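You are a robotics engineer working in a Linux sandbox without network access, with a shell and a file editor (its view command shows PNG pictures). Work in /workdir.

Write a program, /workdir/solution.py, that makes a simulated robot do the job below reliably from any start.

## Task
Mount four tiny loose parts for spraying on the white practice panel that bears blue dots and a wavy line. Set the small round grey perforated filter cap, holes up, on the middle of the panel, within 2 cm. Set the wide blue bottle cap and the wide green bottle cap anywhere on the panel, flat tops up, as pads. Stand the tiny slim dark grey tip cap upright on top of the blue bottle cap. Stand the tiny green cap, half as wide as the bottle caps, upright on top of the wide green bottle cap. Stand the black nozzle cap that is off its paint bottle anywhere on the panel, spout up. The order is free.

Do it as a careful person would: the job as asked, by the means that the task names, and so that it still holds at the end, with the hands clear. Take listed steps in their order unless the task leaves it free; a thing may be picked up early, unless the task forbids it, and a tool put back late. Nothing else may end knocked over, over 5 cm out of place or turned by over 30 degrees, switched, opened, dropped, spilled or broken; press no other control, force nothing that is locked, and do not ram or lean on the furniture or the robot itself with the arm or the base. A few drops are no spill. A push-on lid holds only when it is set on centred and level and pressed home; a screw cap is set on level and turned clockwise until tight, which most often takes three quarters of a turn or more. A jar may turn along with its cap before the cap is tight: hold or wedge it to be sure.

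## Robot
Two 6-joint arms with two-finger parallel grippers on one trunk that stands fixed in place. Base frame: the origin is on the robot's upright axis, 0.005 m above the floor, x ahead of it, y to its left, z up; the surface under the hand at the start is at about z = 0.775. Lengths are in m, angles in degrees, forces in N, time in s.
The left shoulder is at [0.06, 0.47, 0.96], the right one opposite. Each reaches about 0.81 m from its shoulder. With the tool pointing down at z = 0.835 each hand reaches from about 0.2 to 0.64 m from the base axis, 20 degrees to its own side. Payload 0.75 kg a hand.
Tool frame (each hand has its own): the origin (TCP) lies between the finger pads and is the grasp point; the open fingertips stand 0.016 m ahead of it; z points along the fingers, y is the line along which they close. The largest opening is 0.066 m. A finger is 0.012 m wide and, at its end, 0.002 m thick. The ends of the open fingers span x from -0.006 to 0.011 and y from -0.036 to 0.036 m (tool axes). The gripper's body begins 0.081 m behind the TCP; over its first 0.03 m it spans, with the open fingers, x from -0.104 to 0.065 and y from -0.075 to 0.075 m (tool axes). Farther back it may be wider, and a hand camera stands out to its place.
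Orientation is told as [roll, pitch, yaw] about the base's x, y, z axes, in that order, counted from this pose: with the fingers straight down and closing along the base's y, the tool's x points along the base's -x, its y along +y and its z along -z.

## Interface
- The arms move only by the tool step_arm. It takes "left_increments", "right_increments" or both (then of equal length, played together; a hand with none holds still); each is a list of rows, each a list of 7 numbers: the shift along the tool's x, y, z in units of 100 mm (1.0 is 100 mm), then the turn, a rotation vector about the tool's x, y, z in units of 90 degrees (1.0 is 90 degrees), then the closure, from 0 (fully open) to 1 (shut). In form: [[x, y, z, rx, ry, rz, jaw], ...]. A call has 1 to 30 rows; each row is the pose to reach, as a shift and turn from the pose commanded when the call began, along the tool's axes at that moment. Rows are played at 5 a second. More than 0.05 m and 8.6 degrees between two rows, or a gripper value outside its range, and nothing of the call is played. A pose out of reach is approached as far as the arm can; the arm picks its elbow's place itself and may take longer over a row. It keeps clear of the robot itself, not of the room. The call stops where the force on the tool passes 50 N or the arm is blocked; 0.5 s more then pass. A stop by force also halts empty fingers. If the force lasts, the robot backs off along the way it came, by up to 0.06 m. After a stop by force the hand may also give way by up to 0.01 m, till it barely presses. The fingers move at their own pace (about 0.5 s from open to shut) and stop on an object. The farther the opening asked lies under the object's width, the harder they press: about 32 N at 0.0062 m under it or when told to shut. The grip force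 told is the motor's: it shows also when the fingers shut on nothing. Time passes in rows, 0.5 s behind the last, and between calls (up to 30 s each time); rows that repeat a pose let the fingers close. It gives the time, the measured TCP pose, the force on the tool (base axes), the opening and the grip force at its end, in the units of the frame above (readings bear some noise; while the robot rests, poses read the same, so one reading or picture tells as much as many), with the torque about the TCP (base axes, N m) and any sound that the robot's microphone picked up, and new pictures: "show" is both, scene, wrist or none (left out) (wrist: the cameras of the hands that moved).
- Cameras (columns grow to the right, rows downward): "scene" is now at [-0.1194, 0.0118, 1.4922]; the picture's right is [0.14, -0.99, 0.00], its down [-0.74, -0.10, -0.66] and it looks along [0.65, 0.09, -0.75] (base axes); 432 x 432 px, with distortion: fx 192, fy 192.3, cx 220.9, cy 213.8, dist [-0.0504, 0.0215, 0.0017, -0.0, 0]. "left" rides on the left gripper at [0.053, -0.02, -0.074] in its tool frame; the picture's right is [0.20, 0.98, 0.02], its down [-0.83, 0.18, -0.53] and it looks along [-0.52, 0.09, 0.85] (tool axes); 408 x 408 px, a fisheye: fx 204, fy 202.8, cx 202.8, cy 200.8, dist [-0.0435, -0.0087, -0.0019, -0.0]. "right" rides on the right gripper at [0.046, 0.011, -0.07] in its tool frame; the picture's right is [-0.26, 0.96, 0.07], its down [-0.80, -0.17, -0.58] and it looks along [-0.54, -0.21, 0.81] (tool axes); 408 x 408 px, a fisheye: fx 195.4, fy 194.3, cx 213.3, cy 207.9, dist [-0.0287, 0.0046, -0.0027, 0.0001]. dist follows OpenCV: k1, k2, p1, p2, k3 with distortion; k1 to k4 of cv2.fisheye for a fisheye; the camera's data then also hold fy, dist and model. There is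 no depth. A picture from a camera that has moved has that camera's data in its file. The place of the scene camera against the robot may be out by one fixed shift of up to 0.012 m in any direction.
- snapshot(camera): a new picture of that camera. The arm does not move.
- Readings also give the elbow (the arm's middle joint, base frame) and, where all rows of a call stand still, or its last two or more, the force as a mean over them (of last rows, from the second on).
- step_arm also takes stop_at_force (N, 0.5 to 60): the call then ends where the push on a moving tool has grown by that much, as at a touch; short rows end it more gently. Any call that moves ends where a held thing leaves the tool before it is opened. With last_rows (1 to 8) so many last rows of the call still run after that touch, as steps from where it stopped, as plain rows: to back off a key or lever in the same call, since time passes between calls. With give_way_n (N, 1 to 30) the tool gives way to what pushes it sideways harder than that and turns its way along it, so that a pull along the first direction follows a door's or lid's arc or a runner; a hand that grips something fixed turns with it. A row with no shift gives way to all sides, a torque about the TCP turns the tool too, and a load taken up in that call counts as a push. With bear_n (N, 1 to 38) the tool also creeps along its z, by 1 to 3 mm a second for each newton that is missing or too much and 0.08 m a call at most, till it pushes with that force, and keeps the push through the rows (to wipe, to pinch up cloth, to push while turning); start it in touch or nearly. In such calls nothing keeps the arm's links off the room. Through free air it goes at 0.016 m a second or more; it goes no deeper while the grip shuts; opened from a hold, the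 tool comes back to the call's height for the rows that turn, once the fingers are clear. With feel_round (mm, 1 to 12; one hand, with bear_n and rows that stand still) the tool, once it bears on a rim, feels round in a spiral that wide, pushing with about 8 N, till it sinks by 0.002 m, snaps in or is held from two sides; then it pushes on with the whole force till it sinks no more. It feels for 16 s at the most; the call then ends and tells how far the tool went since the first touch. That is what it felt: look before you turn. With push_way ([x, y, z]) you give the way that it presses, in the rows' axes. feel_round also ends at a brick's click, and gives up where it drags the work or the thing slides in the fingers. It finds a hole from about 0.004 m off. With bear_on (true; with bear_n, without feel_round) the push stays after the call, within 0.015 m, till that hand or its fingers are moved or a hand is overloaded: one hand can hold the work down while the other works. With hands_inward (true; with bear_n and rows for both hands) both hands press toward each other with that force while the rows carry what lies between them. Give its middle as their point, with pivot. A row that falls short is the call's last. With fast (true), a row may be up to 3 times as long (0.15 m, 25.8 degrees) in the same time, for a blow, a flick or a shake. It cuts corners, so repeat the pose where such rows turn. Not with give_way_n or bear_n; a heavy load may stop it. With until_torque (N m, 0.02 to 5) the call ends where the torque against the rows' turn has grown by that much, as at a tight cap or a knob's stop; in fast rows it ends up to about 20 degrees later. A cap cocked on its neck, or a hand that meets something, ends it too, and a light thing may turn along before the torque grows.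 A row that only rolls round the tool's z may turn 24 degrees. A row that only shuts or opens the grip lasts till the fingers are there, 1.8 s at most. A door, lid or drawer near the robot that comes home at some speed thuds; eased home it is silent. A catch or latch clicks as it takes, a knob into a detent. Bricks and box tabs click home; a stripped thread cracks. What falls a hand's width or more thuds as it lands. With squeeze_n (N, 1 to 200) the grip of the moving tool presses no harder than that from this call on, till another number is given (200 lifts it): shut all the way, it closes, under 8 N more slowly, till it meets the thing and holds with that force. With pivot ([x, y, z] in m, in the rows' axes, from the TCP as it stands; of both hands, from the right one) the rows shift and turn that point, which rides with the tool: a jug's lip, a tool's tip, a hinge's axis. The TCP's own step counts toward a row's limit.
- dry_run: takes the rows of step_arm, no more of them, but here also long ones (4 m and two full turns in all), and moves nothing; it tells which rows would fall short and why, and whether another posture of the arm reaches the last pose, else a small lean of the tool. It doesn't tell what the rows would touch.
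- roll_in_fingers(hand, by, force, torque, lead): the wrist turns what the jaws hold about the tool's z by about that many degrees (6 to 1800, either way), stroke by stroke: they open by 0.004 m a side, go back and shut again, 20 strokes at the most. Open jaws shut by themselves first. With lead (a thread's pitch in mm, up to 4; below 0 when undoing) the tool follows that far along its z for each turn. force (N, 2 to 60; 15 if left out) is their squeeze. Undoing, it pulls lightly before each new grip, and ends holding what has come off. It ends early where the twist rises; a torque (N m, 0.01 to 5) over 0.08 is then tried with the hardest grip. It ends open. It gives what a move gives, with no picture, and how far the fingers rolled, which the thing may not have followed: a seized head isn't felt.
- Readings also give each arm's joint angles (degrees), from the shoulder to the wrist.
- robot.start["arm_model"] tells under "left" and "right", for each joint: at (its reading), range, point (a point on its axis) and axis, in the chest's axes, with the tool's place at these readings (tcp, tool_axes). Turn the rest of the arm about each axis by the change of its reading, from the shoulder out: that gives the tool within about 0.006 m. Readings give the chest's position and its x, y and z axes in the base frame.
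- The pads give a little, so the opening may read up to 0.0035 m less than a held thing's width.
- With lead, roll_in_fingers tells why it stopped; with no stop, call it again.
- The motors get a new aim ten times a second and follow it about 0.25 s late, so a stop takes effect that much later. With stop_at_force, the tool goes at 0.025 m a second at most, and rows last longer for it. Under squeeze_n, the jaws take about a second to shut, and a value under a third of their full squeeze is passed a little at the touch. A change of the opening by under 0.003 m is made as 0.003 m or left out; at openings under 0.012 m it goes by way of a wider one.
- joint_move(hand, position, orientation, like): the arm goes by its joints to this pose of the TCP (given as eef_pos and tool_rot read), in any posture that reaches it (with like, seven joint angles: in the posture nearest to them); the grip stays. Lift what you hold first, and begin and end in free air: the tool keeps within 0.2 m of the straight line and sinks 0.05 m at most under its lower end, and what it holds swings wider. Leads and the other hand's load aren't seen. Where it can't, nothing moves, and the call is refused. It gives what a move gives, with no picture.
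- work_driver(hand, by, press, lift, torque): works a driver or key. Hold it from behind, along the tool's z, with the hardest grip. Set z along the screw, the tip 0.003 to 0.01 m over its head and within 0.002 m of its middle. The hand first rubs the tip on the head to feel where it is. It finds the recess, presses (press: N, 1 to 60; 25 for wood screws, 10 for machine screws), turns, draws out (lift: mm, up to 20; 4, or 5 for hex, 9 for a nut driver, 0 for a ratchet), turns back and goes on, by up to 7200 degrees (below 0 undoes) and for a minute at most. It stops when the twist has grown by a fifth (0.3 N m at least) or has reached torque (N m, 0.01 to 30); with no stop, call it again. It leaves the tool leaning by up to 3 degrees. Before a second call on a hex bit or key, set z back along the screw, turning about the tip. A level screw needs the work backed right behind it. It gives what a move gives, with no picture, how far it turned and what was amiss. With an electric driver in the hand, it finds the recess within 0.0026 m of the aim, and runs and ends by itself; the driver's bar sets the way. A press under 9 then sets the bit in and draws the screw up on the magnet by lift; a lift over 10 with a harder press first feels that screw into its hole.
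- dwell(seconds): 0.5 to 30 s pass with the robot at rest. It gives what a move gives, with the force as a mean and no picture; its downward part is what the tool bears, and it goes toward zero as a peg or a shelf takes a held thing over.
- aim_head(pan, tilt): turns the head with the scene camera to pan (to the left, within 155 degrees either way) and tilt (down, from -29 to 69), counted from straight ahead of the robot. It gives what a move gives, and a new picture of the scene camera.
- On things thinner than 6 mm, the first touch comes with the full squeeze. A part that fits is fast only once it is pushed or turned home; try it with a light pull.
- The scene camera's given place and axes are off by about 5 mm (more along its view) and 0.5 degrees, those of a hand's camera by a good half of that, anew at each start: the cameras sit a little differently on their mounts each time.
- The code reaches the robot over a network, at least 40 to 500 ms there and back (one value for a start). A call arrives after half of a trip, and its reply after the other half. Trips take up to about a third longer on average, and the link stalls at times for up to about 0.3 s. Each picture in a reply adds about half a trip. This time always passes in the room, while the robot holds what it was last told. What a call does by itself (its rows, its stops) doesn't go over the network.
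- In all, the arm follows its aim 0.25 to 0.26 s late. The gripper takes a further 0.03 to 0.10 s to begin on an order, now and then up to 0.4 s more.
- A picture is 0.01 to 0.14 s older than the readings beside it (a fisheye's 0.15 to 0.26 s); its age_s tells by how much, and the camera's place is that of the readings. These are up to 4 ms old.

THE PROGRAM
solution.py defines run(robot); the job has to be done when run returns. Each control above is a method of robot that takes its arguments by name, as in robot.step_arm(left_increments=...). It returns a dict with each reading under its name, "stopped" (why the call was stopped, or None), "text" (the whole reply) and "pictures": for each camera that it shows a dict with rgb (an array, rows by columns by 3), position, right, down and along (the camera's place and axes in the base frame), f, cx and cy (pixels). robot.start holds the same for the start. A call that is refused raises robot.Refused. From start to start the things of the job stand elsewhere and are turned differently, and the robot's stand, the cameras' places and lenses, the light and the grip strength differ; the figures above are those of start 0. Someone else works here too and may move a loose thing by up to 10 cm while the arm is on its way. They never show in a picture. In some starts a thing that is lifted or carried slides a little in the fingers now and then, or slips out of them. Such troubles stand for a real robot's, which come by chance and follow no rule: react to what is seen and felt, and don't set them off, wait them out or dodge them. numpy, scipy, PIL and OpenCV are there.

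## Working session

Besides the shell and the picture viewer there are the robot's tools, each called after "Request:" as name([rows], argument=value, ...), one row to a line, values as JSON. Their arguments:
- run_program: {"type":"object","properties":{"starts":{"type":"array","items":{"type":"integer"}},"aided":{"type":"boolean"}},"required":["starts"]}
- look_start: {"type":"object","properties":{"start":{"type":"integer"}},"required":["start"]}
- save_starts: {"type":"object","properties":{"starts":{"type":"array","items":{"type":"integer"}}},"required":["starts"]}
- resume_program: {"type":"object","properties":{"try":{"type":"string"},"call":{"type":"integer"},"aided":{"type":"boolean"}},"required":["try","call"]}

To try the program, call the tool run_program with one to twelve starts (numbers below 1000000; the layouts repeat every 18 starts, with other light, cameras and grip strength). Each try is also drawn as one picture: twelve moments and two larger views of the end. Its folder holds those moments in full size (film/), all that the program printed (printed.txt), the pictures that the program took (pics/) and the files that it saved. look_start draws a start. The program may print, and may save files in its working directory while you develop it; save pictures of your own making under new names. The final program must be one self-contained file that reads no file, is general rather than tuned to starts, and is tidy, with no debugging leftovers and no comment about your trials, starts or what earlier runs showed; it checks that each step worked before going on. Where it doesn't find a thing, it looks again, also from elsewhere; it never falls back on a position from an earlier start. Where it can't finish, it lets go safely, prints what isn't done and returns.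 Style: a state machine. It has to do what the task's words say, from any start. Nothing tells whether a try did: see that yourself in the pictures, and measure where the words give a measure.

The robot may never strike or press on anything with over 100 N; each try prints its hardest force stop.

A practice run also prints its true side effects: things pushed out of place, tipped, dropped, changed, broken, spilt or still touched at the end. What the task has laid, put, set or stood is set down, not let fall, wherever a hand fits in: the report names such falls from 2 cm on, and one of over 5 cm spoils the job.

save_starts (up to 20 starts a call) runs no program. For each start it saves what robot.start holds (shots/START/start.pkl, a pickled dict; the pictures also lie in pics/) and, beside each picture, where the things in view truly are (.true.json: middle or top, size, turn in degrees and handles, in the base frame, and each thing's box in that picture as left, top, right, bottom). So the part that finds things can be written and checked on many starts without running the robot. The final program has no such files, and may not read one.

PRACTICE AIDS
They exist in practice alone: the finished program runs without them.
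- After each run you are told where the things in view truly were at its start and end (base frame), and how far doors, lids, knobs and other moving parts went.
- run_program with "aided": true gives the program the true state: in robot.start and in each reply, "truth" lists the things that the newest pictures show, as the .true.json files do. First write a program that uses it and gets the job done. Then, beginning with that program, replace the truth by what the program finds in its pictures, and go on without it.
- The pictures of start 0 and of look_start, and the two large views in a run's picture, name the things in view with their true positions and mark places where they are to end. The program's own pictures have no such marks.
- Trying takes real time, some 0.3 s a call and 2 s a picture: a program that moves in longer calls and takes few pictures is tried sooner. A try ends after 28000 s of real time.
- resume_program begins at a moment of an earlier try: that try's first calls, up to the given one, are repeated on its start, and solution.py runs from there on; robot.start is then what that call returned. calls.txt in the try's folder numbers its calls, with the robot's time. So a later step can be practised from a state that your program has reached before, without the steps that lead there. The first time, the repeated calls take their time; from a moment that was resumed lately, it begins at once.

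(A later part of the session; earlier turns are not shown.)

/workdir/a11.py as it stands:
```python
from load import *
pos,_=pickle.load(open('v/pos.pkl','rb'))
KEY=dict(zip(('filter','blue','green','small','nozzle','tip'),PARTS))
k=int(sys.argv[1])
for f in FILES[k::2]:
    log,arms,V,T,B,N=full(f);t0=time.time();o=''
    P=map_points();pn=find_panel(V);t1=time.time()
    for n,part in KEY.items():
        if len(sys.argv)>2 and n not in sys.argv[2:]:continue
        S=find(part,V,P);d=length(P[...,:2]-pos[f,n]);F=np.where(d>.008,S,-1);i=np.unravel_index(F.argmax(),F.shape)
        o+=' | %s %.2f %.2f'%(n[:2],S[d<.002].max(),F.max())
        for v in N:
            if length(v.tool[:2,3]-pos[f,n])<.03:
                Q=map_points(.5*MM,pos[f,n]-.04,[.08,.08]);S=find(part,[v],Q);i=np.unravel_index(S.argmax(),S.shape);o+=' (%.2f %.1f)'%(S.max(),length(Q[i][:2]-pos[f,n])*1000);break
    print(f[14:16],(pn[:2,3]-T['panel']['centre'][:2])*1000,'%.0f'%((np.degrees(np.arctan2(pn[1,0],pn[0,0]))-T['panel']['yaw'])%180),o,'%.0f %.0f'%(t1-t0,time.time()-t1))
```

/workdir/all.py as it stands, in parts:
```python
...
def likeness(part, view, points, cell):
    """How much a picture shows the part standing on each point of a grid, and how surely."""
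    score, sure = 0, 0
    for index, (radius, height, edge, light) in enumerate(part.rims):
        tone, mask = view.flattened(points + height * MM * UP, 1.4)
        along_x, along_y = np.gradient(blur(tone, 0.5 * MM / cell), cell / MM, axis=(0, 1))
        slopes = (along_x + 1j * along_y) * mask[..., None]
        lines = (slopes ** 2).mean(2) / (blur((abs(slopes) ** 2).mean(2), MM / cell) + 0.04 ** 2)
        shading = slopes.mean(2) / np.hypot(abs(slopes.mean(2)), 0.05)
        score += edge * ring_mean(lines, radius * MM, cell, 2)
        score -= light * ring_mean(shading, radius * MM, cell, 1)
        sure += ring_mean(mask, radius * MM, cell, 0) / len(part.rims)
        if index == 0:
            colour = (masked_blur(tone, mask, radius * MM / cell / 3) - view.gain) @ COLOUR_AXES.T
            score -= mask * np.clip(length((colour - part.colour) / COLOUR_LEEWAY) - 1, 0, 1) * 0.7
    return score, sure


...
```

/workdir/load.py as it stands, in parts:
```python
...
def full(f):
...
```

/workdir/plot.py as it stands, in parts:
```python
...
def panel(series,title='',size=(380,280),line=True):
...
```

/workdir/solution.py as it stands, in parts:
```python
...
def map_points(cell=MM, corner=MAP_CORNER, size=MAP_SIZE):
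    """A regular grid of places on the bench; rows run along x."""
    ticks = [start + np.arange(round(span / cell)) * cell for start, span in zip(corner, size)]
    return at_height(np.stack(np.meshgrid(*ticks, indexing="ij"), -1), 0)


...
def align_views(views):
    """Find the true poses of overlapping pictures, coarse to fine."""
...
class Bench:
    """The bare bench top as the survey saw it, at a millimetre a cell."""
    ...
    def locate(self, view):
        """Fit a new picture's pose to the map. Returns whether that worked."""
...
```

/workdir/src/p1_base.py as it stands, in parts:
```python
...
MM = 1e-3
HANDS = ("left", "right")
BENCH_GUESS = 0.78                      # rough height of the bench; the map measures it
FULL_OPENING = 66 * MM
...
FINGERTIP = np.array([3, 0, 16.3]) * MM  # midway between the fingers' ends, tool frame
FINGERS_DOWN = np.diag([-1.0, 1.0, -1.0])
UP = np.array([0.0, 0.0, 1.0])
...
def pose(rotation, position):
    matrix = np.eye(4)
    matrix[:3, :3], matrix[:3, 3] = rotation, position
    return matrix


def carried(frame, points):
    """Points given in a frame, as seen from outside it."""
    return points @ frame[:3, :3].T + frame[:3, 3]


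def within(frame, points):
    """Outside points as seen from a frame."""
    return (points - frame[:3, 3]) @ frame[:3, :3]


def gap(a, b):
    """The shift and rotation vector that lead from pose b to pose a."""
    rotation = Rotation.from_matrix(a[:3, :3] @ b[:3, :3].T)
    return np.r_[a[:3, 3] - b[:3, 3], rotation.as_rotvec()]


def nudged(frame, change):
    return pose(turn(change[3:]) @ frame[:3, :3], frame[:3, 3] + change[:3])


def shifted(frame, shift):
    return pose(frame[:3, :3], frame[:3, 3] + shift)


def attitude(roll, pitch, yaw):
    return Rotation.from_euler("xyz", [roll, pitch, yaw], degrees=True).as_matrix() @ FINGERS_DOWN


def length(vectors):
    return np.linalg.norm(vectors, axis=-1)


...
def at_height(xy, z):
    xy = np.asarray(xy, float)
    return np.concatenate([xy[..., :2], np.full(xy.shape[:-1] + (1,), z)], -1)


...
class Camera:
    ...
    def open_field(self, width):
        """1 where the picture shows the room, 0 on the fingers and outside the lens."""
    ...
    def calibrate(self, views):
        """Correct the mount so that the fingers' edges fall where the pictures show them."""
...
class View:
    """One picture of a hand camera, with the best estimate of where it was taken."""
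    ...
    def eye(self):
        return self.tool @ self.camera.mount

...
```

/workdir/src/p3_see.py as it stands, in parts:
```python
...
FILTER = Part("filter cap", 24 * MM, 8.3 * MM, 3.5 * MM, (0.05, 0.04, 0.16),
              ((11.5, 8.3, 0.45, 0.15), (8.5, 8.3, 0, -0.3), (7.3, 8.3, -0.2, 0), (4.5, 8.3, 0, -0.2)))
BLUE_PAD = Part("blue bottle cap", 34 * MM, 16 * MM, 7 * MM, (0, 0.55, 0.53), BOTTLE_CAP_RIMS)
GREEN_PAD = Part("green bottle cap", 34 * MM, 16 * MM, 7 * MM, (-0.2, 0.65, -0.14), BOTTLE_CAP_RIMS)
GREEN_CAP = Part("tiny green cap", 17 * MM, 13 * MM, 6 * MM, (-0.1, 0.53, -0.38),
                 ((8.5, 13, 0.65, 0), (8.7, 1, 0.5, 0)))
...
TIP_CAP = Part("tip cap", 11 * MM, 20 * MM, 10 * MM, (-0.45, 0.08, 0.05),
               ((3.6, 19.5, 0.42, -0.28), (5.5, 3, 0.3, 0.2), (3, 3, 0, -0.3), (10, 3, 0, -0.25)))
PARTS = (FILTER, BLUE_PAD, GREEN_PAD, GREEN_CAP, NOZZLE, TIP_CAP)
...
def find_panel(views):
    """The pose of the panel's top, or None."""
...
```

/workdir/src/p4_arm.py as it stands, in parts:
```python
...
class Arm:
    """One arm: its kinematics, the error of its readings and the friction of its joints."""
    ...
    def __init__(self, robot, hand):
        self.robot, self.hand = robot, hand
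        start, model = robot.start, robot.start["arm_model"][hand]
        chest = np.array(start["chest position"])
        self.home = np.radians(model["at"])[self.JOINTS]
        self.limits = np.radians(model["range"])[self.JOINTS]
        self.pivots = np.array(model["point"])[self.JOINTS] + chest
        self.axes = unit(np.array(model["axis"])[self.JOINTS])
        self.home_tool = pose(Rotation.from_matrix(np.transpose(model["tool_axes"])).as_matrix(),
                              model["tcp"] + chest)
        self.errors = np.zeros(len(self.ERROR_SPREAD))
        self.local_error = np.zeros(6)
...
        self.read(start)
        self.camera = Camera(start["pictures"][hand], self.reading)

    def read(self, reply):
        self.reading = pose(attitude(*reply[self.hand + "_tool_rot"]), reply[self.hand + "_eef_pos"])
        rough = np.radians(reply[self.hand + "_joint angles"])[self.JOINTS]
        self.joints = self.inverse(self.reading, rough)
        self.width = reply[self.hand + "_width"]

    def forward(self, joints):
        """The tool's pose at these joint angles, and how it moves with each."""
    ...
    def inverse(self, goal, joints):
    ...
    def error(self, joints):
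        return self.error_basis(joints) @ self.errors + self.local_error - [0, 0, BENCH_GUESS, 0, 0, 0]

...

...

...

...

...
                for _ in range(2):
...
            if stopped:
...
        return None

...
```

```bash
cd /workdir && sed -i 's/- 1, 0, 1) \* 0.7/- 1, 0, 1)/' src/p3_see.py
python3 - <<'E'
s=open('src/p4_arm.py').read()
s=s.replace("        self.local_error = np.zeros(6)\n","        self.local_error = np.zeros(6)\n        self.rising = np.full(6, 0.5)\n        self.opening = FULL_OPENING\n")
s=s.rstrip('\n')+'''

    def aim(self, place, lean=10, twist=0):
        """The tool's pose with the fingertips at a place, leaning away from the shoulder."""
        way = np.subtract(place[:2], self.pivots[1, :2])
        rotation = attitude(0, -lean, np.degrees(np.arctan2(way[1], way[0])) + twist)
        return pose(rotation, place - rotation @ FINGERTIP)

    def stretch(self, tool):
        """The distance from shoulder to wrist at a pose."""
        wrist = carried(tool, within(self.home_tool, self.pivots[4]))
        return length(wrist + BENCH_GUESS * UP - self.pivots[1])

    def command(self, joints):
        """The pose to ask for so that the joints, held back by friction, get to these angles."""
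        reach = length(self.forward(joints)[0][:2, 3] - self.pivots[1, :2])
        lead_rising = np.radians([0.17, -0.1, 0.25, 0.3, 0.35, 0.3])
        lead_falling = np.radians([-0.17, -5.2 * reach, -0.9, -0.3, -0.5, -0.3])
        return self.forward(joints + lead_falling + self.rising * (lead_rising - lead_falling))[0]

    def move(self, goal, pace=20 * MM):
        """Go straight to a true pose. Returns why the arm was stopped, if it was."""
        start = self.tool()
        change = gap(goal, start)
        steps = 3 + int(1.3 * max(length(change[:3]) / pace, length(change[3:]) / 0.07))
        speeds = np.minimum(np.minimum(np.arange(1, steps + 1), np.arange(steps, 0, -1)), 3)
        shares = np.r_[np.cumsum(speeds) / speeds.sum(), 1, 1]
        for batch in np.array_split(shares, (len(shares) + 29) // 30):
            joints, origin, rows = self.joints, self.command(self.joints), []
            for share in batch:
                before = joints
                for _ in range(2):
                    joints = self.inverse(nudged(nudged(start, share * change), -self.error(joints)), joints)
                self.rising = np.clip(self.rising + (joints - before) / np.radians(0.06), 0, 1)
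                step = gap(np.linalg.inv(origin) @ self.command(joints), np.eye(4))
                rows.append(step * np.repeat([10, 2 / np.pi], 3))
            stopped = self.play(rows)
            if stopped:
                return stopped
        return None

    def play(self, rows, **options):
        closure = 1 - self.opening / FULL_OPENING
        options[self.hand + "_increments"] = [np.r_[row, closure].tolist() for row in rows]
        reply = self.robot.step_arm(**options)
        self.read(reply)
        return reply["stopped"]

    def set_fingers(self, opening):
        self.opening = min(opening, FULL_OPENING)
        self.play(np.zeros((3 if opening else 8, 6)), squeeze_n=SQUEEZE)

    def view(self):
        reply = self.robot.snapshot(camera=self.hand)
        self.read(reply)
        return View(self, reply["pictures"][self.hand])


'''
open('src/p4_arm.py','w').write(s)
s=open('src/p1_base.py').read()
s=s.replace("FULL_OPENING = 66 * MM\n","FULL_OPENING = 66 * MM\nSQUEEZE = 7.5                           # N\n")
open('src/p1_base.py','w').write(s)
E
cat > src/p5_job.py <<'E'
# ---------------------------------------------------------------- grips

PADS = {GREEN_CAP: GREEN_PAD, TIP_CAP: BLUE_PAD}
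PANEL_SPOTS = np.array([(u, v, 0) for u in (-48, 48) for v in (-24, 24)]) * MM
PLAY = 9 * MM       # between an open finger and the part
HOVER = 55 * MM     # height of the fingertips between places


@dataclass
class Grip:
    """How a part is taken and where it goes."""

    arm: Arm
    part: Part
    lean: float
    twist_at_source: float
    twist_at_target: float
    target: np.ndarray


def grip_pose(arm, part, foot, lean, twist):
    lowest_corner = 4.5 * MM * abs(np.sin(np.radians(lean)))
    return arm.aim(foot + max(part.grip, 2.5 * MM + lowest_corner) * UP, lean, twist)


def finger_points(opening):
    """Points on the fingers' surface, tool frame."""
    return np.array([(x, side * (opening / 2 / MM + y), 16.3 - up)
                     for up in (0, 6, 12, 20, 30, 45) for side in (-1, 1)
                     for x in np.linspace(-1.5 - 0.36 * up, 7.6 + 0.25 * up, 4)
                     for y in (0.1 * up, 2.2 + 0.43 * up)]) * MM


def clearance(points, places):
    """The least distance from some points to the parts standing at their places."""
    return min([np.maximum(length(points[:, :2] - foot[:2]) - part.diameter / 2,
                           points[:, 2] - foot[2] - part.height).min()
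                for part, foot in places.items()], default=1.0)


def best_twist(arm, part, foot, lean, others):
    """The cost and the angle of the handiest twist for holding a part at a place."""
    options, fingers = [], finger_points(part.diameter + 2 * PLAY)
    for twist in range(-90, 91, 15):
        tool = grip_pose(arm, part, foot, lean, twist)
        stretch = arm.stretch(shifted(tool, HOVER * UP))
        room = clearance(carried(tool, fingers), others)
        cost = ((twist / 60) ** 2 + (twist * lean / 1200) ** 2
                + (max(0, 14 * MM - room) / (5 * MM)) ** 2
                + (max(0, stretch - 0.555, 0.26 - stretch) / 0.02) ** 2)
        options.append((cost + 100 * (stretch > 0.595 or room < 2 * MM), twist))
    return min(options)


def plan_grip(arms, part, source, targets, others):
    """The handiest way of taking a part to one of the targets, and its cost."""
    options = []
    for arm in arms:
        for lean in range(0, 41, 5):
            cost_at_source, twist_at_source = best_twist(arm, part, source, lean, others)
            for target in targets:
                cost_at_target, twist_at_target = best_twist(arm, part, target, lean, others)
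                cost = (cost_at_source + cost_at_target + (lean / 25) ** 2
                        + 20 * length(target[:2] - arm.pivots[1, :2]))
                options.append((cost, Grip(arm, part, lean, twist_at_source, twist_at_target, target)))
    return min(options, key=lambda option: option[0])


# ---------------------------------------------------------------- the job

SURVEY = [(x, y, 0.115) for y, xs in ((0.29, (0.24, 0.32, 0.40, 0.47)),
                                      (0.17, (0.50, 0.41, 0.32, 0.24)),
                                      (0.05, (0.24, 0.32, 0.40, 0.47))) for x in xs]
PARKING = (0.30, 0.40, 0.21)


class Job:
    """The state machine: each state is a method that returns the next one."""

    def __init__(self, robot):
        self.arms = [Arm(robot, hand) for hand in HANDS]
        self.arm = None         # the one that is out over the bench
        self.bench = self.panel = self.grip = self.held = None
        self.places = {}
        self.attempts = dict.fromkeys(PARTS, 0)

    @staticmethod
    def on_side(arm, place):
        return np.multiply(place, [1, np.sign(arm.pivots[1, 1]), 1])

    def park(self, arm):
        arm.opening = FULL_OPENING
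        arm.move(arm.aim(self.on_side(arm, PARKING), 0))

    def take_turn(self, arm):
        if self.arm not in (None, arm):
            self.park(self.arm)
        self.arm = arm

    def look(self):
        view = self.arm.view()
        if self.bench.locate(view):
            self.arm.local_error += gap(view.tool, self.arm.tool())
        return view

    def confirm(self, part, views, radius=10 * MM):
        foot, margin = self.places[part], radius + 22 * MM
        points = at_height(map_points(MM / 2, foot[:2] - margin, [2 * margin] * 2), foot[2])
        scores = find(part, views, points) * (length(points - foot) < radius)
        self.score = scores.max()
        if scores.max() > 0.5:
            self.places[part] = points.reshape(-1, 3)[scores.argmax()]
        return scores.max() > 0.5

    def settle(self, goal, tolerance=MM):
        for _ in range(3):
            stopped = self.arm.move(goal, 6 * MM)
            if stopped or length(gap(goal, self.arm.tool())[:3]) < tolerance:
                break
        return stopped

    def others(self, part):
        return {other: foot for other, foot in self.places.items() if other != part}

    def targets(self, part):
        if part in PADS:
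            return [self.places[PADS[part]] + PADS[part].height * UP]
        if part == FILTER:
            return [self.panel[:3, 3]]
        return [spot for spot in carried(self.panel, PANEL_SPOTS)
                if clearance(spot[None], self.others(part)) > -MM
                and all(length(spot[:2] - foot[:2]) > 40 * MM for foot in self.others(part).values())]

    def mounted(self, part):
        return self.places[part][2] > MM

    # ---- states

    def survey(self):
        for arm in self.arms:
            self.park(arm)
        views = []
        for arm in self.arms:
            self.take_turn(arm)
            own = []
            for place in SURVEY:
                arm.move(arm.aim(self.on_side(arm, place)))
                own.append(arm.view())
            arm.camera.calibrate(own)
            views += own
        for view in views:
            view.field = view.camera.open_field(view.width)
        align_views(views)
        self.bench = Bench(views)
        self.panel = find_panel(views)
        points = map_points()
        for part in PARTS:
            self.places[part] = points.reshape(-1, 3)[find(part, views, points).argmax()]
        self.views = views
        return self.choose

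    def choose(self):
        for part in PARTS:
            if not self.mounted(part) and self.attempts[part] < 1:
                self.attempts[part] += 1
                self.cost, self.grip = plan_grip(self.arms, part, self.places[part], self.targets(part), self.others(part))
                return self.approach
        return self.retire

    def at_source(self):
        grip = self.grip
        return grip_pose(grip.arm, grip.part, self.places[grip.part], grip.lean, grip.twist_at_source)

    def approach(self):
        arm, part = self.grip.arm, self.grip.part
        self.take_turn(arm)
        arm.opening = FULL_OPENING
        arm.move(shifted(self.at_source(), HOVER * UP))
        views = [self.look()]
        if not self.confirm(part, views):
            return self.choose
        arm.opening = part.diameter + 2 * PLAY
        arm.move(shifted(self.at_source(), 22 * MM * UP), 8 * MM)
        views.append(self.look())
        self.confirm(part, views[1:])
        return self.grasp

    def grasp(self):
        arm, part = self.grip.arm, self.grip.part
        self.settle(self.at_source())
        arm.set_fingers(0)
        self.look()
        foot = self.places[part]
        self.held = np.linalg.inv(arm.tool()) @ self.at_source()
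        self.held[1, 3] = 0
        return self.carry

    def at_target(self):
        grip = self.grip
        return (grip_pose(grip.arm, grip.part, grip.target, grip.lean, grip.twist_at_target)
                @ np.linalg.inv(self.held))

    def carry(self):
        grip, arm = self.grip, self.arm
        arm.move(shifted(arm.tool(), 42 * MM * UP), 8 * MM)
        arm.move(shifted(self.at_target(), (42 * MM - grip.target[2]) * UP), 14 * MM)
        self.look()
        arm.move(shifted(self.at_target(), 12 * MM * UP), 6 * MM)
        self.look()
        return self.set_down

    def set_down(self):
        grip, arm = self.grip, self.arm
        self.settle(self.at_target())
        self.look()
        arm.set_fingers(arm.width + 2 * PLAY)
        self.places[grip.part] = grip.target
        arm.move(shifted(arm.tool(), HOVER * UP), 8 * MM)
        self.confirm(grip.part, [self.look()])
        return self.choose

    def retire(self):
        self.take_turn(None)


def run(robot):
    state = Job(robot).survey
    while state:
        state = state()
E
cat > src/dev.py <<'E'


# ================= dev logger
import pickle, time, traceback
np.set_printoptions(precision=1, suppress=True, linewidth=200)
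LOG = []; TXT = []; EXTRA = {'views': []}
def say(*a): TXT.append(' '.join(str(x) for x in a))
class Rec:
    def __init__(s, r): s.r = r; s.start = r.start; s.Refused = r.Refused; LOG.append(('start', {}, r.start))
    def __getattr__(s, n):
        def f(**k):
            r = getattr(s.r, n)(**k); LOG.append((n, k, r))
            if r['stopped']: say('   STOPPED', len(LOG) - 1, r['stopped'])
            for l in r['text'].split('\n'):
                if 'sound' in l.lower() or 'heard' in l.lower(): say('   SOUND', l)
            return r
        return f
def wrap(cls, name, after):
    old = getattr(cls, name)
    def f(self, *a, **k):
        r = old(self, *a, **k); after(self, r, *a, **k); return r
    setattr(cls, name, f)
def _mv(a, r, goal, pace=20 * MM, **k):
    say('   mv', len(LOG) - 1, a.hand[0], carried(goal, FINGERTIP) * 1000, 'err', gap(a.tool(), goal)[:3] * 1000, np.degrees(gap(a.tool(), goal)[3:]), 'F', LOG[-1][2][a.hand + '_contact_force'])
    EXTRA.setdefault('moves', []).append((len(LOG) - 1, a.hand, goal, a.tool(), a.joints, a.rising, pace))
wrap(Arm, 'move', _mv)
wrap(Arm, 'set_fingers', lambda a, r, o, **k: say('   fingers', len(LOG) - 1, '%.1f -> %.1f' % (o * 1000, a.width * 1000), LOG[-1][2][a.hand + '_finger_force']))
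def _vw(a, v): v.call = len(LOG) - 1; EXTRA['views'].append(v)
wrap(Arm, 'view', _vw)
NAMES = {'filter cap': 'fi', 'bottle cap': 'bo', 'small tip cap': 'tip', 'spare green cap': 'sm', 'nozzle cap': 'no', 'practice panel': 'pa'}
def _lk(j, v, *a, **k):
    tips = carried(v.tool, FINGERTIP)
    T = [t for t in LOG[v.call][2].get('truth', []) if t['name'] in NAMES and length(t['centre'][:2] - tips[:2]) < .025]
    say('   look', v.call, int(v.matches), 'le', j.arm.local_error[:3] * 1000, np.degrees(j.arm.local_error[3:]), 'w %.1f' % (v.width * 1000), 'tips', tips * 1000,
        *['| %s %s foot %.1f tilt %s' % (NAMES[t['name']], np.array(t['centre'][:2]) * 1000, t['foot_top_z'][0] * 1000, t.get('tilt')) for t in T])
wrap(Job, 'look', _lk)
_find = find
def find(part, views, points):
    S = _find(part, views, points); i = S.argmax(); P = points.reshape(-1, 3)
    say('   find', part.name, len(views), P[i] * 1000, '%.2f / %.2f' % (S.max(), S.ravel()[length(P - P[i]) > .008].max())); return S
def run(robot):
    t0 = time.time(); job = Job(Rec(robot)); state = job.survey; seq = []
    try:
        while state:
            n = state.__name__; seq.append(n[:3]); g = job.grip
            say(n.upper(), 't=%.0f' % LOG[-1][2]['time_s'], *((g.part.name, g.arm.hand, g.lean, g.twist_at_source, g.twist_at_target) if n == 'approach' else ()))
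            state = state()
    except Exception:
        say(traceback.format_exc()); print(traceback.format_exc()[-600:])
    print(' '.join(seq).replace('cho app gra car set', '*'), '| real %.0f' % (time.time() - t0))
    open('dev.txt', 'w').write('\n'.join(TXT) + '\n')
    EXTRA['views'] = [(v.call, v.arm.hand, v.tool, v.gain) for v in EXTRA['views']]
    EXTRA['arms'] = {a.hand: (a.errors, a.camera.mount) for a in job.arms}
    pickle.dump((LOG, EXTRA), open('log.pkl', 'wb'))
E
cat > build.sh <<'E'
#!/bin/bash
cd /workdir
cat src/p*.py > solution.py
[ "$1" = dev ] && cat src/dev.py $2 >> solution.py
python3 -c "exec(open('solution.py').read())" && wc -l solution.py
E
chmod +x build.sh; ./build.sh dev
```

```text
904 solution.py
```

Request:
run_program(starts=[0,1], aided=true)

```text
start 0: the program ran to its end; ended at 14 s after 4 calls; force stops 0; side effects: none; picture: runs/008_start0/film.png
truly, at the start (base frame, m): filter cap middle [0.402, -0.083, 0.779], turned -165.0 degrees; practice panel middle [0.39, 0.031, 0.777], turned 138.0 degrees; bottle cap middle [0.51, -0.177, 0.783], turned -94.0 degrees; bottle cap middle [0.53, 0.223, 0.783], turned -105.0 degrees; small tip cap middle [0.464, -0.203, 0.785], turned -40.0 degrees; spare green cap middle [0.403, 0.286, 0.782], turned 101.0 degrees; nozzle cap middle [0.465, 0.215, 0.792], turned -88.0 degrees; mixing cup middle [0.656, 0.347, 0.795], turned -53.0 degrees; used cotton swab middle [0.668, 0.139, 0.777], turned -89.0 degrees; air hose middle [0.682, 0.04, 0.784]
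truly, at the end (base frame, m): filter cap middle [0.402, -0.083, 0.779], turned -165.0 degrees; practice panel middle [0.39, 0.031, 0.777], turned 138.0 degrees; bottle cap middle [0.51, -0.177, 0.783], turned -94.0 degrees; bottle cap middle [0.53, 0.223, 0.783], turned -105.0 degrees; spare green cap middle [0.403, 0.286, 0.782], turned 101.0 degrees; nozzle cap middle [0.465, 0.215, 0.792], turned -88.0 degrees; airbrush middle [0.597, -0.415, 0.784], turned -87.0 degrees; airbrush needle stop middle [0.606, -0.35, 0.781], turned to 0.0 degrees (shut 0.0, open 360.0); detail brush middle [0.673, -0.43, 0.778], turned 167.0 degrees; cleaning pot lid middle [0.677, -0.525, 0.832], turned -136.0 degrees; mixing cup middle [0.656, 0.347, 0.795], turned -53.0 degrees; nozzle cap middle [0.737, -0.4, 0.915], turned -93.0 degrees
truly, parts that move: airbrush needle stop turns from 0 (shut) to 360 (open) degrees: 0 at the start, 0 to 0 on the way, 0 at the end
Traceback (most recent call last):
  File "solution.py", line 897, in run
    state = state()
  File "solution.py", line 769, in survey
    own.append(arm.view())
               ~~~~~~~~^^
  File "solution.py", line 871, in f
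    r = old(self, *a, **k); after(self, r, *a, **k); return r
  File "solution.py", line 618, in view
    self.read(reply)
    ~~~~~~~~~^^^^^^^
  File "solution.py", line 526, in read
    self.reading = pose(attitude(*reply[self.hand + "_tool_rot"]), reply[self.hand + "_eef_pos"])
                                  ~~~~~^^^^^^^^^^^^^^^^^^^^^^^^^
KeyError: 'left_tool_rot'

sur | real 10

start 1: the program ran to its end; ended at 14 s after 4 calls; force stops 0; side effects: none; picture: runs/008_start1/film.png
truly, at the start (base frame, m): filter cap middle [0.353, -0.212, 0.791], turned 47.0 degrees; practice panel middle [0.274, -0.052, 0.789], turned 74.0 degrees; bottle cap middle [0.473, -0.211, 0.795], turned -66.0 degrees; bottle cap middle [0.463, 0.182, 0.795], turned -94.0 degrees; small tip cap middle [0.379, -0.326, 0.797], turned -22.0 degrees; spare green cap middle [0.281, 0.124, 0.794], turned 111.0 degrees; nozzle cap middle [0.394, 0.17, 0.804], turned -104.0 degrees; airbrush needle stop middle [0.577, -0.381, 0.793], turned to 0.0 degrees (shut 0.0, open 360.0); used cotton swab middle [0.606, 0.11, 0.789], turned -85.0 degrees; air hose middle [0.611, 0.016, 0.796]; airbrush middle [0.572, -0.446, 0.796], turned -83.0 degrees; nozzle cap middle [0.711, -0.423, 0.927], turned -89.0 degrees
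truly, at the end (base frame, m): filter cap middle [0.353, -0.212, 0.791], turned 47.0 degrees; practice panel middle [0.274, -0.052, 0.789], turned 74.0 degrees; bottle cap middle [0.473, -0.211, 0.795], turned -66.0 degrees; bottle cap middle [0.463, 0.182, 0.795], turned -94.0 degrees; small tip cap middle [0.379, -0.326, 0.797], turned -22.0 degrees; spare green cap middle [0.281, 0.124, 0.794], turned 111.0 degrees; nozzle cap middle [0.394, 0.17, 0.804], turned -104.0 degrees; airbrush needle stop middle [0.577, -0.381, 0.793], turned to 0.0 degrees (shut 0.0, open 360.0); airbrush middle [0.572, -0.446, 0.796], turned -83.0 degrees; mixing cup middle [0.58, 0.319, 0.807], turned -74.0 degrees; detail brush middle [0.649, -0.457, 0.79], turned 170.0 degrees; nozzle cap middle [0.711, -0.423, 0.927], turned -89.0 degrees; cleaning pot lid middle [0.661, -0.539, 0.844], turned -76.0 degrees; used cotton swab middle [0.606, 0.11, 0.789], turned -85.0 degrees; round squeeze bottle middle [0.711, -0.423, 0.852], turned -89.0 degrees; cleaning pot middle [0.675, -0.536, 0.818], turned -76.0 degrees
truly, parts that move: airbrush needle stop turns from 0 (shut) to 360 (open) degrees: 0 at the start, 0 to 0 on the way, 0 at the end
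Traceback (most recent call last):
  File "solution.py", line 897, in run
    state = state()
  File "solution.py", line 769, in survey
    own.append(arm.view())
               ~~~~~~~~^^
  File "solution.py", line 871, in f
    r = old(self, *a, **k); after(self, r, *a, **k); return r
  File "solution.py", line 618, in view
    self.read(reply)
    ~~~~~~~~~^^^^^^^
  File "solution.py", line 526, in read
    self.reading = pose(attitude(*reply[self.hand + "_tool_rot"]), reply[self.hand + "_eef_pos"])
                                  ~~~~~^^^^^^^^^^^^^^^^^^^^^^^^^
KeyError: 'left_tool_rot'

sur | real 11
```

```bash
cd /workdir && python3 - <<'E'
s=open('src/p4_arm.py').read()
s=s.replace('''        reply = self.robot.snapshot(camera=self.hand)
        self.read(reply)
        return View(self, reply["pictures"][self.hand])''','''        return View(self, self.play(np.zeros((1, 6)), show="wrist")["pictures"][self.hand])''')
s=s.replace('''        return reply["stopped"]\n''','''        return reply\n''').replace("stopped = self.play(rows)\n",'stopped = self.play(rows)["stopped"]\n')
open('src/p4_arm.py','w').write(s)
E
./build.sh dev
```

```text
902 solution.py
```

Request:
run_program(starts=[0,1], aided=true)

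```text
start 0: the program ran to its end; ended at 413 s after 179 calls; force stops 0; side effects: none; picture: runs/009_start0/film.png
truly, at the start (base frame, m): filter cap middle [0.402, -0.083, 0.779], turned -165.0 degrees; practice panel middle [0.39, 0.031, 0.777], turned 138.0 degrees; bottle cap middle [0.51, -0.177, 0.783], turned -94.0 degrees; bottle cap middle [0.53, 0.223, 0.783], turned -105.0 degrees; small tip cap middle [0.464, -0.203, 0.785], turned -40.0 degrees; spare green cap middle [0.403, 0.286, 0.782], turned 101.0 degrees; nozzle cap middle [0.465, 0.215, 0.792], turned -88.0 degrees; mixing cup middle [0.656, 0.347, 0.795], turned -53.0 degrees; used cotton swab middle [0.668, 0.139, 0.777], turned -89.0 degrees; air hose middle [0.682, 0.04, 0.784]
truly, at the end (base frame, m): filter cap middle [0.39, 0.032, 0.782], turned -157.0 degrees; practice panel middle [0.39, 0.031, 0.777], turned 138.0 degrees; bottle cap middle [0.409, -0.02, 0.786], turned -78.0 degrees; bottle cap middle [0.371, 0.081, 0.786], turned -128.0 degrees; spare green cap middle [0.37, 0.081, 0.801], turned 78.0 degrees; nozzle cap middle [0.336, 0.043, 0.795], turned -152.0 degrees; airbrush middle [0.597, -0.415, 0.784], turned -87.0 degrees; airbrush needle stop middle [0.606, -0.35, 0.781], turned to 0.0 degrees (shut 0.0, open 360.0); mixing cup middle [0.656, 0.347, 0.795], turned -53.0 degrees; measuring jug middle [0.673, 0.449, 0.833], turned -127.0 degrees; kitchen roll middle [0.656, 0.608, 0.9], turned 137.0 degrees; cleaning pot lid middle [0.677, -0.525, 0.832], turned -136.0 degrees; nozzle cap middle [0.737, -0.4, 0.915], turned -93.0 degrees
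truly, parts that move: airbrush needle stop turns from 0 (shut) to 360 (open) degrees: 0 at the start, 0 to 0 on the way, 0 at the end; paint mixer shaft turns from 0 (shut) to 360 (open) degrees: 0 at the start, 0 to 0 on the way, 0 at the end; airbrush air button slides from 0 (shut) to 2 (open) mm: -0 at the start, -0 to -0 on the way, -0 at the end; paint mixer switch slides from 0 (shut) to 5 (open) mm: 0 at the start, 0 to 0 on the way, 0 at the end
sur * * * * * * cho ret | real 477

start 1: the program ran to its end; ended at 472 s after 175 calls; force stops 0; side effects: none; picture: runs/009_start1/film.png
truly, at the start (base frame, m): filter cap middle [0.353, -0.212, 0.791], turned 47.0 degrees; practice panel middle [0.274, -0.052, 0.789], turned 74.0 degrees; bottle cap middle [0.473, -0.211, 0.795], turned -66.0 degrees; bottle cap middle [0.463, 0.182, 0.795], turned -94.0 degrees; small tip cap middle [0.379, -0.326, 0.797], turned -22.0 degrees; spare green cap middle [0.281, 0.124, 0.794], turned 111.0 degrees; nozzle cap middle [0.394, 0.17, 0.804], turned -104.0 degrees; airbrush needle stop middle [0.577, -0.381, 0.793], turned to 0.0 degrees (shut 0.0, open 360.0); used cotton swab middle [0.606, 0.11, 0.789], turned -85.0 degrees; air hose middle [0.611, 0.016, 0.796]; airbrush middle [0.572, -0.446, 0.796], turned -83.0 degrees; nozzle cap middle [0.711, -0.423, 0.927], turned -89.0 degrees
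truly, at the end (base frame, m): filter cap middle [0.274, -0.052, 0.794], turned 69.0 degrees; practice panel middle [0.273, -0.052, 0.789], turned 74.0 degrees; bottle cap middle [0.47, -0.208, 0.795], turned -67.0 degrees; bottle cap middle [0.261, 0.002, 0.798], turned -124.0 degrees; small tip cap middle [0.238, -0.093, 0.8], turned 19.0 degrees; spare green cap middle [0.261, 0.0, 0.813], turned 102.0 degrees; nozzle cap middle [0.312, -0.013, 0.807], turned -110.0 degrees; airbrush needle stop middle [0.577, -0.381, 0.793], turned to 0.0 degrees (shut 0.0, open 360.0); mixing cup middle [0.58, 0.319, 0.807], turned -74.0 degrees; airbrush middle [0.572, -0.446, 0.796], turned -83.0 degrees; measuring jug middle [0.652, 0.53, 0.845], turned -25.0 degrees; detail brush middle [0.649, -0.457, 0.79], turned 170.0 degrees; nozzle cap middle [0.711, -0.423, 0.927], turned -89.0 degrees; cleaning pot lid middle [0.661, -0.539, 0.844], turned -76.0 degrees; round squeeze bottle middle [0.711, -0.423, 0.852], turned -89.0 degrees; cleaning pot middle [0.675, -0.536, 0.818], turned -76.0 degrees
truly, parts that move: airbrush needle stop turns from 0 (shut) to 360 (open) degrees: 0 at the start, 0 to 0 on the way, 0 at the end; paint mixer shaft turns from 0 (shut) to 360 (open) degrees: 0 at the start, 0 to 0 on the way, 0 at the end; airbrush air button slides from 0 (shut) to 2 (open) mm: -0 at the start, -0 to -0 on the way, -0 at the end; airbrush paint lever turns from 0 (shut) to 22 (open) degrees: -0 at the start, -0 to -0 on the way, -0 at the end
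sur * * * * * * cho ret | real 507
```

```bash
cd /workdir; cat runs/009_start0/dev.txt | sed 's/  */ /g; s/\[ /[/g; s/ \]/]/g' | cut -c1-170 | sed -n '1,8p;28,85p;165,200p'
```

```text
SURVEY t=0
 mv 1 l [300. 400. 210.] err [1.3 -1.4 -2.9] [0.1 0.3 -0.1] F [12.3, -5.4, 2.4]
 mv 2 r [300. -400. 210.] err [0.5 0.5 -0.5] [0.1 0. -0.] F [9.6, 4.7, 2.5]
 mv 3 l [240. 290. 115.] err [-0.6 2.3 1.7] [-0. -0.3 0.2] F [0.5, 0.6, 8.0]
 mv 5 l [320. 290. 115.] err [0.3 -0.9 1.] [0.2 0.1 -0.3] F [-10.4, 5.4, -1.8]
 mv 7 l [400. 290. 115.] err [-0.2 -0.5 -0.7] [0. 0.1 0.3] F [-12.0, 5.8, -1.6]
 mv 9 l [470. 290. 115.] err [-0.5 -0.6 -1.4] [-0.1 0.3 -0.3] F [-13.7, 4.1, -1.7]
 mv 11 l [500. 170. 115.] err [0.3 1.7 0.2] [0.4 -0.1 -0.4] F [-15.7, 11.8, -2.1]
 mv 50 r [470. -50. 115.] err [-1.4 1.9 -1.1] [0.5 0.5 -0.3] F [-21.2, -21.6, -4.8]
 find filter cap 24 [402. -84. 0.] 0.77 / 0.20
 find blue bottle cap 24 [509. -179. 0.] 0.90 / 0.21
 find green bottle cap 24 [530. 222. 0.] 0.72 / 0.22
 find tiny green cap 24 [403. 285. 0.] 0.69 / 0.27
 find nozzle cap 24 [465. 214. 0.] 0.95 / 0.37
 find tip cap 24 [463. -205. 0.] 0.74 / 0.40
CHOOSE t=101
APPROACH t=101 filter cap right 15 0 0
 mv 52 r [402. -84. 58.7] err [3.3 -1. 4.2] [0.3 -0.5 -0.] F [14.5, 16.1, -3.5]
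 look 53 638 le [-0.5 -0.5 0.2] [0. 0. -0.] w 66.1 tips [405. -85.4 63.1] | fi [402. -83.] foot 775.0 tilt 0
 find filter cap 1 [401.5 -84.5 0.] 1.15 / 0.20
 mv 54 r [401.5 -84.5 25.7] err [-2.6 0.3 -3.9] [0.1 0.3 -0.4] F [3.4, 3.3, 5.3]
 look 55 206 le [-0.5 -0.5 0.2] [0. -0.1 -0.] w 41.9 tips [398.9 -84.3 21.7] | fi [402. -83.] foot 775.0 tilt 0
 find filter cap 1 [401.5 -84.5 0.] 1.15 / 0.24
GRASP t=139
 mv 56 r [401.5 -84.5 3.7] err [-0.2 -1.4 -0.8] [-0.5 0. 0.5] F [0.3, 0.4, 5.1]
 mv 57 r [401.5 -84.5 3.7] err [-0. 1. 1.7] [0.5 0.1 -0.4] F [8.1, 9.0, -7.1]
 mv 58 r [401.5 -84.5 3.7] err [-1. -3.2 -2.3] [-1. 0.2 0.7] F [-6.9, -8.1, 3.6]
 fingers 59 0.0 -> 23.0 9.0
 look 60 120 le [-0.6 -0.6 0.] [0. -0.1 -0.1] w 23.0 tips [401.4 -87. 1.6] | fi [403. -84.] foot 775.0 tilt 0
CARRY t=149
 mv 61 r [401.4 -87. 43.6] err [1.4 2. 3.8] [0.6 -0.5 -0.3] F [-2.5, -3.4, -8.5]
 mv 62 r [388.1 27.2 43.6] err [-0.4 -1.4 -4.1] [-0.4 0.7 -0.2] F [-14.3, -22.9, 0.3]
 look 63 207 le [-0.7 -0.4 0.4] [-0. 0. 0.] w 23.0 tips [387.3 26.1 39.8] | fi [389. 29.] foot 813.0 tilt 1 | pa [390. 31.] foot 775.0 tilt 0
 mv 64 r [388.1 27.2 16.6] err [0.9 -0.4 -0.3] [-0.2 -0.4 -0.1] F [3.9, 3.0, 5.0]
 look 65 83 le [-0.7 -0.3 0.1] [0. 0. 0.] w 23.0 tips [389. 26.9 16.1] | fi [391. 30.] foot 789.0 tilt 1 | pa [390. 31.] foot 775.0 tilt 0
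SET_DOWN t=160
 mv 66 r [388.1 27.2 4.6] err [-1.6 0.8 0.] [0.4 0.2 0.4] F [-2.3, -2.3, 5.7]
 mv 67 r [388.1 27.2 4.6] err [1.3 -0.4 0.1] [-0.2 -0.1 0.] F [-13.8, -20.4, 1.9]
 mv 68 r [388.1 27.2 4.6] err [0.1 1.5 4.8] [0.7 -0.2 -0.6] F [11.0, 15.2, -6.1]
 look 69 55 le [-0.4 -0.2 0.3] [-0. 0.1 -0.1] w 23.0 tips [388.5 29. 9.6] | fi [390. 32.] foot 783.0 tilt 1 | pa [390. 31.] foot 775.0 tilt 0
 fingers 70 41.0 -> 41.0 0.0
 mv 71 r [388.5 29.1 64.8] err [-0.2 0.8 1.] [-0.2 0.1 0.5] F [-3.0, -4.1, -9.5]
 look 72 385 le [-0.4 -0.4 0.5] [0. 0.1 -0.1] w 41.0 tips [388.2 29.6 66.] | fi [391. 32.] foot 778.0 tilt 0 | pa [390. 31.] foot 775.0 tilt 0
 find filter cap 1 [390. 30.5 3.] 0.90 / 0.21
CHOOSE t=171
APPROACH t=171 blue bottle cap right 10 0 0
 mv 73 r [509. -179. 62.] err [-1.5 -3.3 -2.] [-0.6 0.3 0.] F [-12.2, -6.3, -3.7]
 look 74 635 le [-0.1 -0.2 -0.5] [-0.1 0. 0.] w 66.1 tips [507.8 -182.5 59.] | bo [510. -177.] foot 775.0 tilt 0
 find blue bottle cap 1 [508.5 -179. 0.] 1.05 / 0.33
 mv 75 r [508.5 -179. 29.] err [0.6 3.2 -2.1] [0.5 -0.2 -0.2] F [5.3, 2.5, 5.4]
 look 76 312 le [-0.2 -0.5 -0.3] [-0. 0. -0.] w 50.9 tips [509. -175.9 27.] | bo [510. -177.] foot 775.0 tilt 0
 find blue bottle cap 1 [508.5 -179. 0.] 1.12 / 0.28
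GRASP t=181
 mv 77 r [508.5 -179. 7.] err [1. -1.8 0.7] [-0. -0.4 0.2] F [4.6, 4.4, 5.0]
 mv 78 r [508.5 -179. 7.] err [-1.1 0.4 -0.1] [-0.3 0.6 -0.2] F [-17.7, -12.8, 1.9]
 mv 79 r [508.5 -179. 7.] err [1.2 0.8 2.9] [0.2 -0.3 0.2] F [14.1, 11.2, -5.3]
 fingers 80 0.0 -> 32.8 7.6
 look 81 172 le [-0.2 -0.5 -0.4] [-0.1 0. -0.] w 32.8 tips [510.8 -179.4 9.9] | bo [510. -179.] foot 775.0 tilt 0
CARRY t=191
 mv 82 r [510.8 -179.4 51.9] err [-0.1 0.4 0.3] [-0.2 0.6 -0.2] F [-2.8, -1.9, -9.2]
 mv 83 r [409.7 -19.6 51.9] err [0.7 -1.2 -4.1] [-0.5 -0.1 -0.1] F [-14.2, -19.7, 1.8]
 look 84 361 le [-0.7 -0.2 0.3] [0. 0. 0.] w 32.8 tips [410. -20.7 48.5] | bo [410. -20.] foot 813.0 tilt 1
 mv 85 r [409.7 -19.6 24.9] err [-0.3 3.2 -1.] [0.4 0.2 0.1] F [4.4, 6.2, 4.9]
 look 86 205 le [-0.6 -0.5 0.2] [-0. 0. -0.] w 32.8 tips [409.4 -16.6 23.8] | bo [409. -16.] foot 789.0 tilt 0
SET_DOWN t=204
 mv 87 r [409.7 -19.6 12.9] err [0.2 -0.6 0.4] [0. 0. -0.2] F [7.4, 10.4, 6.5]
 look 145 228 le [-0.6 0.1 0.] [-0.4 -0. -0.2] w 23.2 tips [336.6 51.1 47.3] | no [335. 45.] foot 816.0 tilt 2
 mv 146 l [338.2 48.6 21.1] err [0. -1.9 -0.5] [-0.8 0.1 0.5] F [-8.9, 14.5, 3.4]
 look 147 97 le [-0.8 0.1 -0.1] [-0.4 -0.1 -0.1] w 23.2 tips [338. 46.5 20.5] | no [337. 41.] foot 789.0 tilt 1
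SET_DOWN t=341
 mv 148 l [338.2 48.6 9.1] err [0.2 2.4 0.3] [0.3 -0.2 -0.6] F [-5.1, 8.3, 5.9]
 mv 149 l [338.2 48.6 9.1] err [-0.7 -1.9 0.3] [0.5 0.3 0.5] F [-10.0, 17.7, 3.3]
 mv 150 l [338.2 48.6 9.1] err [-1. 0.5 -0.] [-0.4 -0. -0.3] F [11.5, -19.0, -4.0]
 look 151 64 le [-0.7 -0.3 -0.3] [-0.4 -0.1 -0.] w 23.2 tips [337.2 48.7 8.9] | no [336. 43.] foot 778.0 tilt 0
 fingers 152 41.2 -> 41.2 0.0
 mv 153 l [338.1 49.5 63.4] err [0.5 -0.6 0.2] [0. 0. 0.1] F [2.8, -3.2, -8.7]
 look 154 412 le [-0.6 -0.3 0.2] [-0.3 0.1 -0.1] w 41.2 tips [338.6 49. 64.] | no [336. 43.] foot 778.0 tilt 0
 find nozzle cap 1 [335.8 42.3 3.] 1.11 / 0.63
CHOOSE t=353
APPROACH t=353 tip cap right 10 0 0
 mv 156 l [300. 400. 210.] err [-0.9 -0.1 -1.6] [-0.4 0.1 0.5] F [10.7, -4.3, -0.7]
 mv 157 r [463. -205. 65.] err [3.8 0.6 1.7] [-0.1 -0.4 -0.] F [-14.1, -10.3, 1.7]
 look 158 671 le [-0.4 -0.2 -0.6] [-0.1 -0. 0.] w 65.9 tips [466.9 -204.4 66.] | tip [464. -203.] foot 775.0 tilt 0
 find tip cap 1 [462.5 -205. 0.] 1.21 / 0.49
 mv 159 r [462.5 -205. 32.] err [-3.3 1.6 -2.1] [0.4 0.3 -0.] F [4.7, 2.4, 4.3]
 look 160 302 le [-0.4 -0.2 -0.2] [-0.1 0. -0.] w 29.9 tips [458.9 -203.9 29.6] | tip [464. -203.] foot 775.0 tilt 0
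 find tip cap 1 [462.5 -204.5 0.] 1.33 / 0.45
GRASP t=371
 mv 161 r [462.5 -204.5 10.] err [3.2 -0.8 3.2] [-0.1 -0.1 -0.1] F [-14.3, -9.2, 3.7]
 mv 162 r [462.5 -204.5 10.] err [-1.9 -0.3 -2.2] [0.1 -0.1 -0.4] F [5.8, 3.3, 4.2]
 mv 163 r [462.5 -204.5 10.] err [-0.2 -0.2 1.] [0.1 0.4 0.2] F [-16.0, -8.7, 1.7]
 fingers 164 0.0 -> 6.8 22.1
 look 165 217 le [-0.3 -0.3 -0.3] [-0.1 0. -0.1] w 6.8 tips [462.8 -205.1 11.5] | tip [464. -204.] foot 775.0 tilt 0
CARRY t=382
 mv 166 r [462.8 -205.1 53.5] err [-0. 0.9 2.4] [0.2 -0.1 0.1] F [-2.8, -1.0, -9.3]
 mv 167 r [409. -21.5 53.5] err [-1.3 -0.5 -4.5] [-0.6 0.3 0.1] F [-15.2, -21.0, -0.5]
 look 168 302 le [-0.3 -0.2 -0.2] [-0.1 0. 0.] w 6.8 tips [407.7 -22.1 49.1] | bo [409. -20.] foot 778.0 tilt 0 | tip [408. -20.] foot 813.0 tilt 1
 mv 169 r [409. -21.5 42.5] err [0.7 1. -1.] [0.3 -0.2 0.1] F [2.5, 5.3, 5.9]
 look 170 241 le [-0.4 -0.2 -0.1] [-0.1 0.1 0.] w 6.8 tips [409.7 -20.4 41.5] | bo [409. -20.] foot 778.0 tilt 0 | tip [410. -19.] foot 805.0 tilt 0
SET_DOWN t=393
 mv 171 r [409. -21.5 30.5] err [0.9 -1.4 0.] [-0.1 -0.2 -0.3] F [5.1, 6.5, 6.0]
 mv 172 r [409. -21.5 30.5] err [-0.9 0.5 0.8] [0.1 0.1 0.] F [-11.9, -17.1, 1.1]
```

```bash
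cd /workdir && cat runs/009_start1/dev.txt | sed 's/  */ /g; s/\[ /[/g; s/ \]/]/g' | cut -c1-170 | grep -A26 "APPROACH.*blue"
```

```text
APPROACH t=194 blue bottle cap right 0 0 0
 mv 71 r [475. -210. 62.] err [0.3 -0.6 -1.8] [0.1 0.1 -0.6] F [3.0, 2.6, 3.4]
 look 72 888 le [0.4 0. -0.] [-0.1 0. -0.] w 65.8 tips [475.5 -210.4 60.3] | bo [473. -211.] foot 787.0 tilt 0
 find blue bottle cap 1 [475.5 -209.5 0.] 1.00 / 0.32
 mv 73 r [475.5 -209.5 29.] err [-2. -2.4 -1.7] [-0.3 -0.1 0.5] F [2.6, 1.7, 5.8]
 look 74 517 le [0.2 -0.1 -0.4] [-0.1 0. -0.] w 51.0 tips [473.4 -212.2 26.9] | bo [473. -211.] foot 787.0 tilt 0
 find blue bottle cap 1 [475.5 -209.5 0.] 1.12 / 0.25
GRASP t=206
 mv 75 r [475.5 -209.5 7.] err [1.7 4.1 3.] [0.6 -0.2 -0.3] F [-6.3, -3.8, 3.6]
 mv 76 r [475.5 -209.5 7.] err [-2.4 -4.4 -4.7] [-0.6 0.5 0.1] F [12.9, 8.4, -2.6]
 mv 77 r [475.5 -209.5 7.] err [1.1 1.9 5.3] [0.1 -0.2 -0.3] F [-1.2, -1.8, -7.6]
 fingers 78 0.0 -> 32.8 8.5
 look 79 366 le [0.3 -0.3 -0.] [0. 0. 0.] w 32.8 tips [476.9 -206.3 13.6] | bo [472. -209.] foot 787.0 tilt 0
CARRY t=219
 STOPPED 80 stopped in row 9 (right hand): the held thing left the tool; the commanded pose is now the measured one
 mv 80 r [476.9 -206.3 55.6] err [-0.4 0.3 -1.] [0.3 -0.3 0.1] F [0.8, 2.0, 0.4]
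 mv 81 r [240.9 -87.9 55.6] err [-2.7 -5.6 -12.6] [-1.2 1.1 0.1] F [-2.1, -8.1, -4.4]
 look 82 272 le [0.1 0.1 -0.3] [-0.2 0. 0.] w 0.0 tips [237.6 -93.5 42.9]
 mv 83 r [240.9 -87.9 28.6] err [-0.2 -0.5 -2.] [-0.2 0. 0.1] F [1.8, 3.1, 5.5]
 look 84 224 le [0.1 -0.1 -0.3] [-0.1 -0. -0.] w 0.0 tips [240.7 -88.6 26.6]
SET_DOWN t=234
 mv 85 r [240.9 -87.9 16.6] err [-0.9 0.4 -0.5] [0.2 0.2 -0.4] F [1.4, 3.2, 4.8]
 mv 86 r [240.9 -87.9 16.6] err [1.7 0.4 1.9] [-0.3 -0.3 0.7] F [-5.8, -13.1, 1.6]
 mv 87 r [240.9 -87.9 16.6] err [-2.1 0.4 -1.3] [0.3 0.5 -0.5] F [4.2, 6.7, 1.5]
 look 88 167 le [0.2 -0.4 -0.4] [-0.1 0. -0.] w 0.0 tips [238.7 -87.6 15.3]
 fingers 89 18.0 -> 17.9 0.0
 mv 90 r [238.7 -87.6 70.3] err [1.1 -0.6 1.8] [-0. -0. 0.1] F [-1.6, 0.1, -8.5]
```

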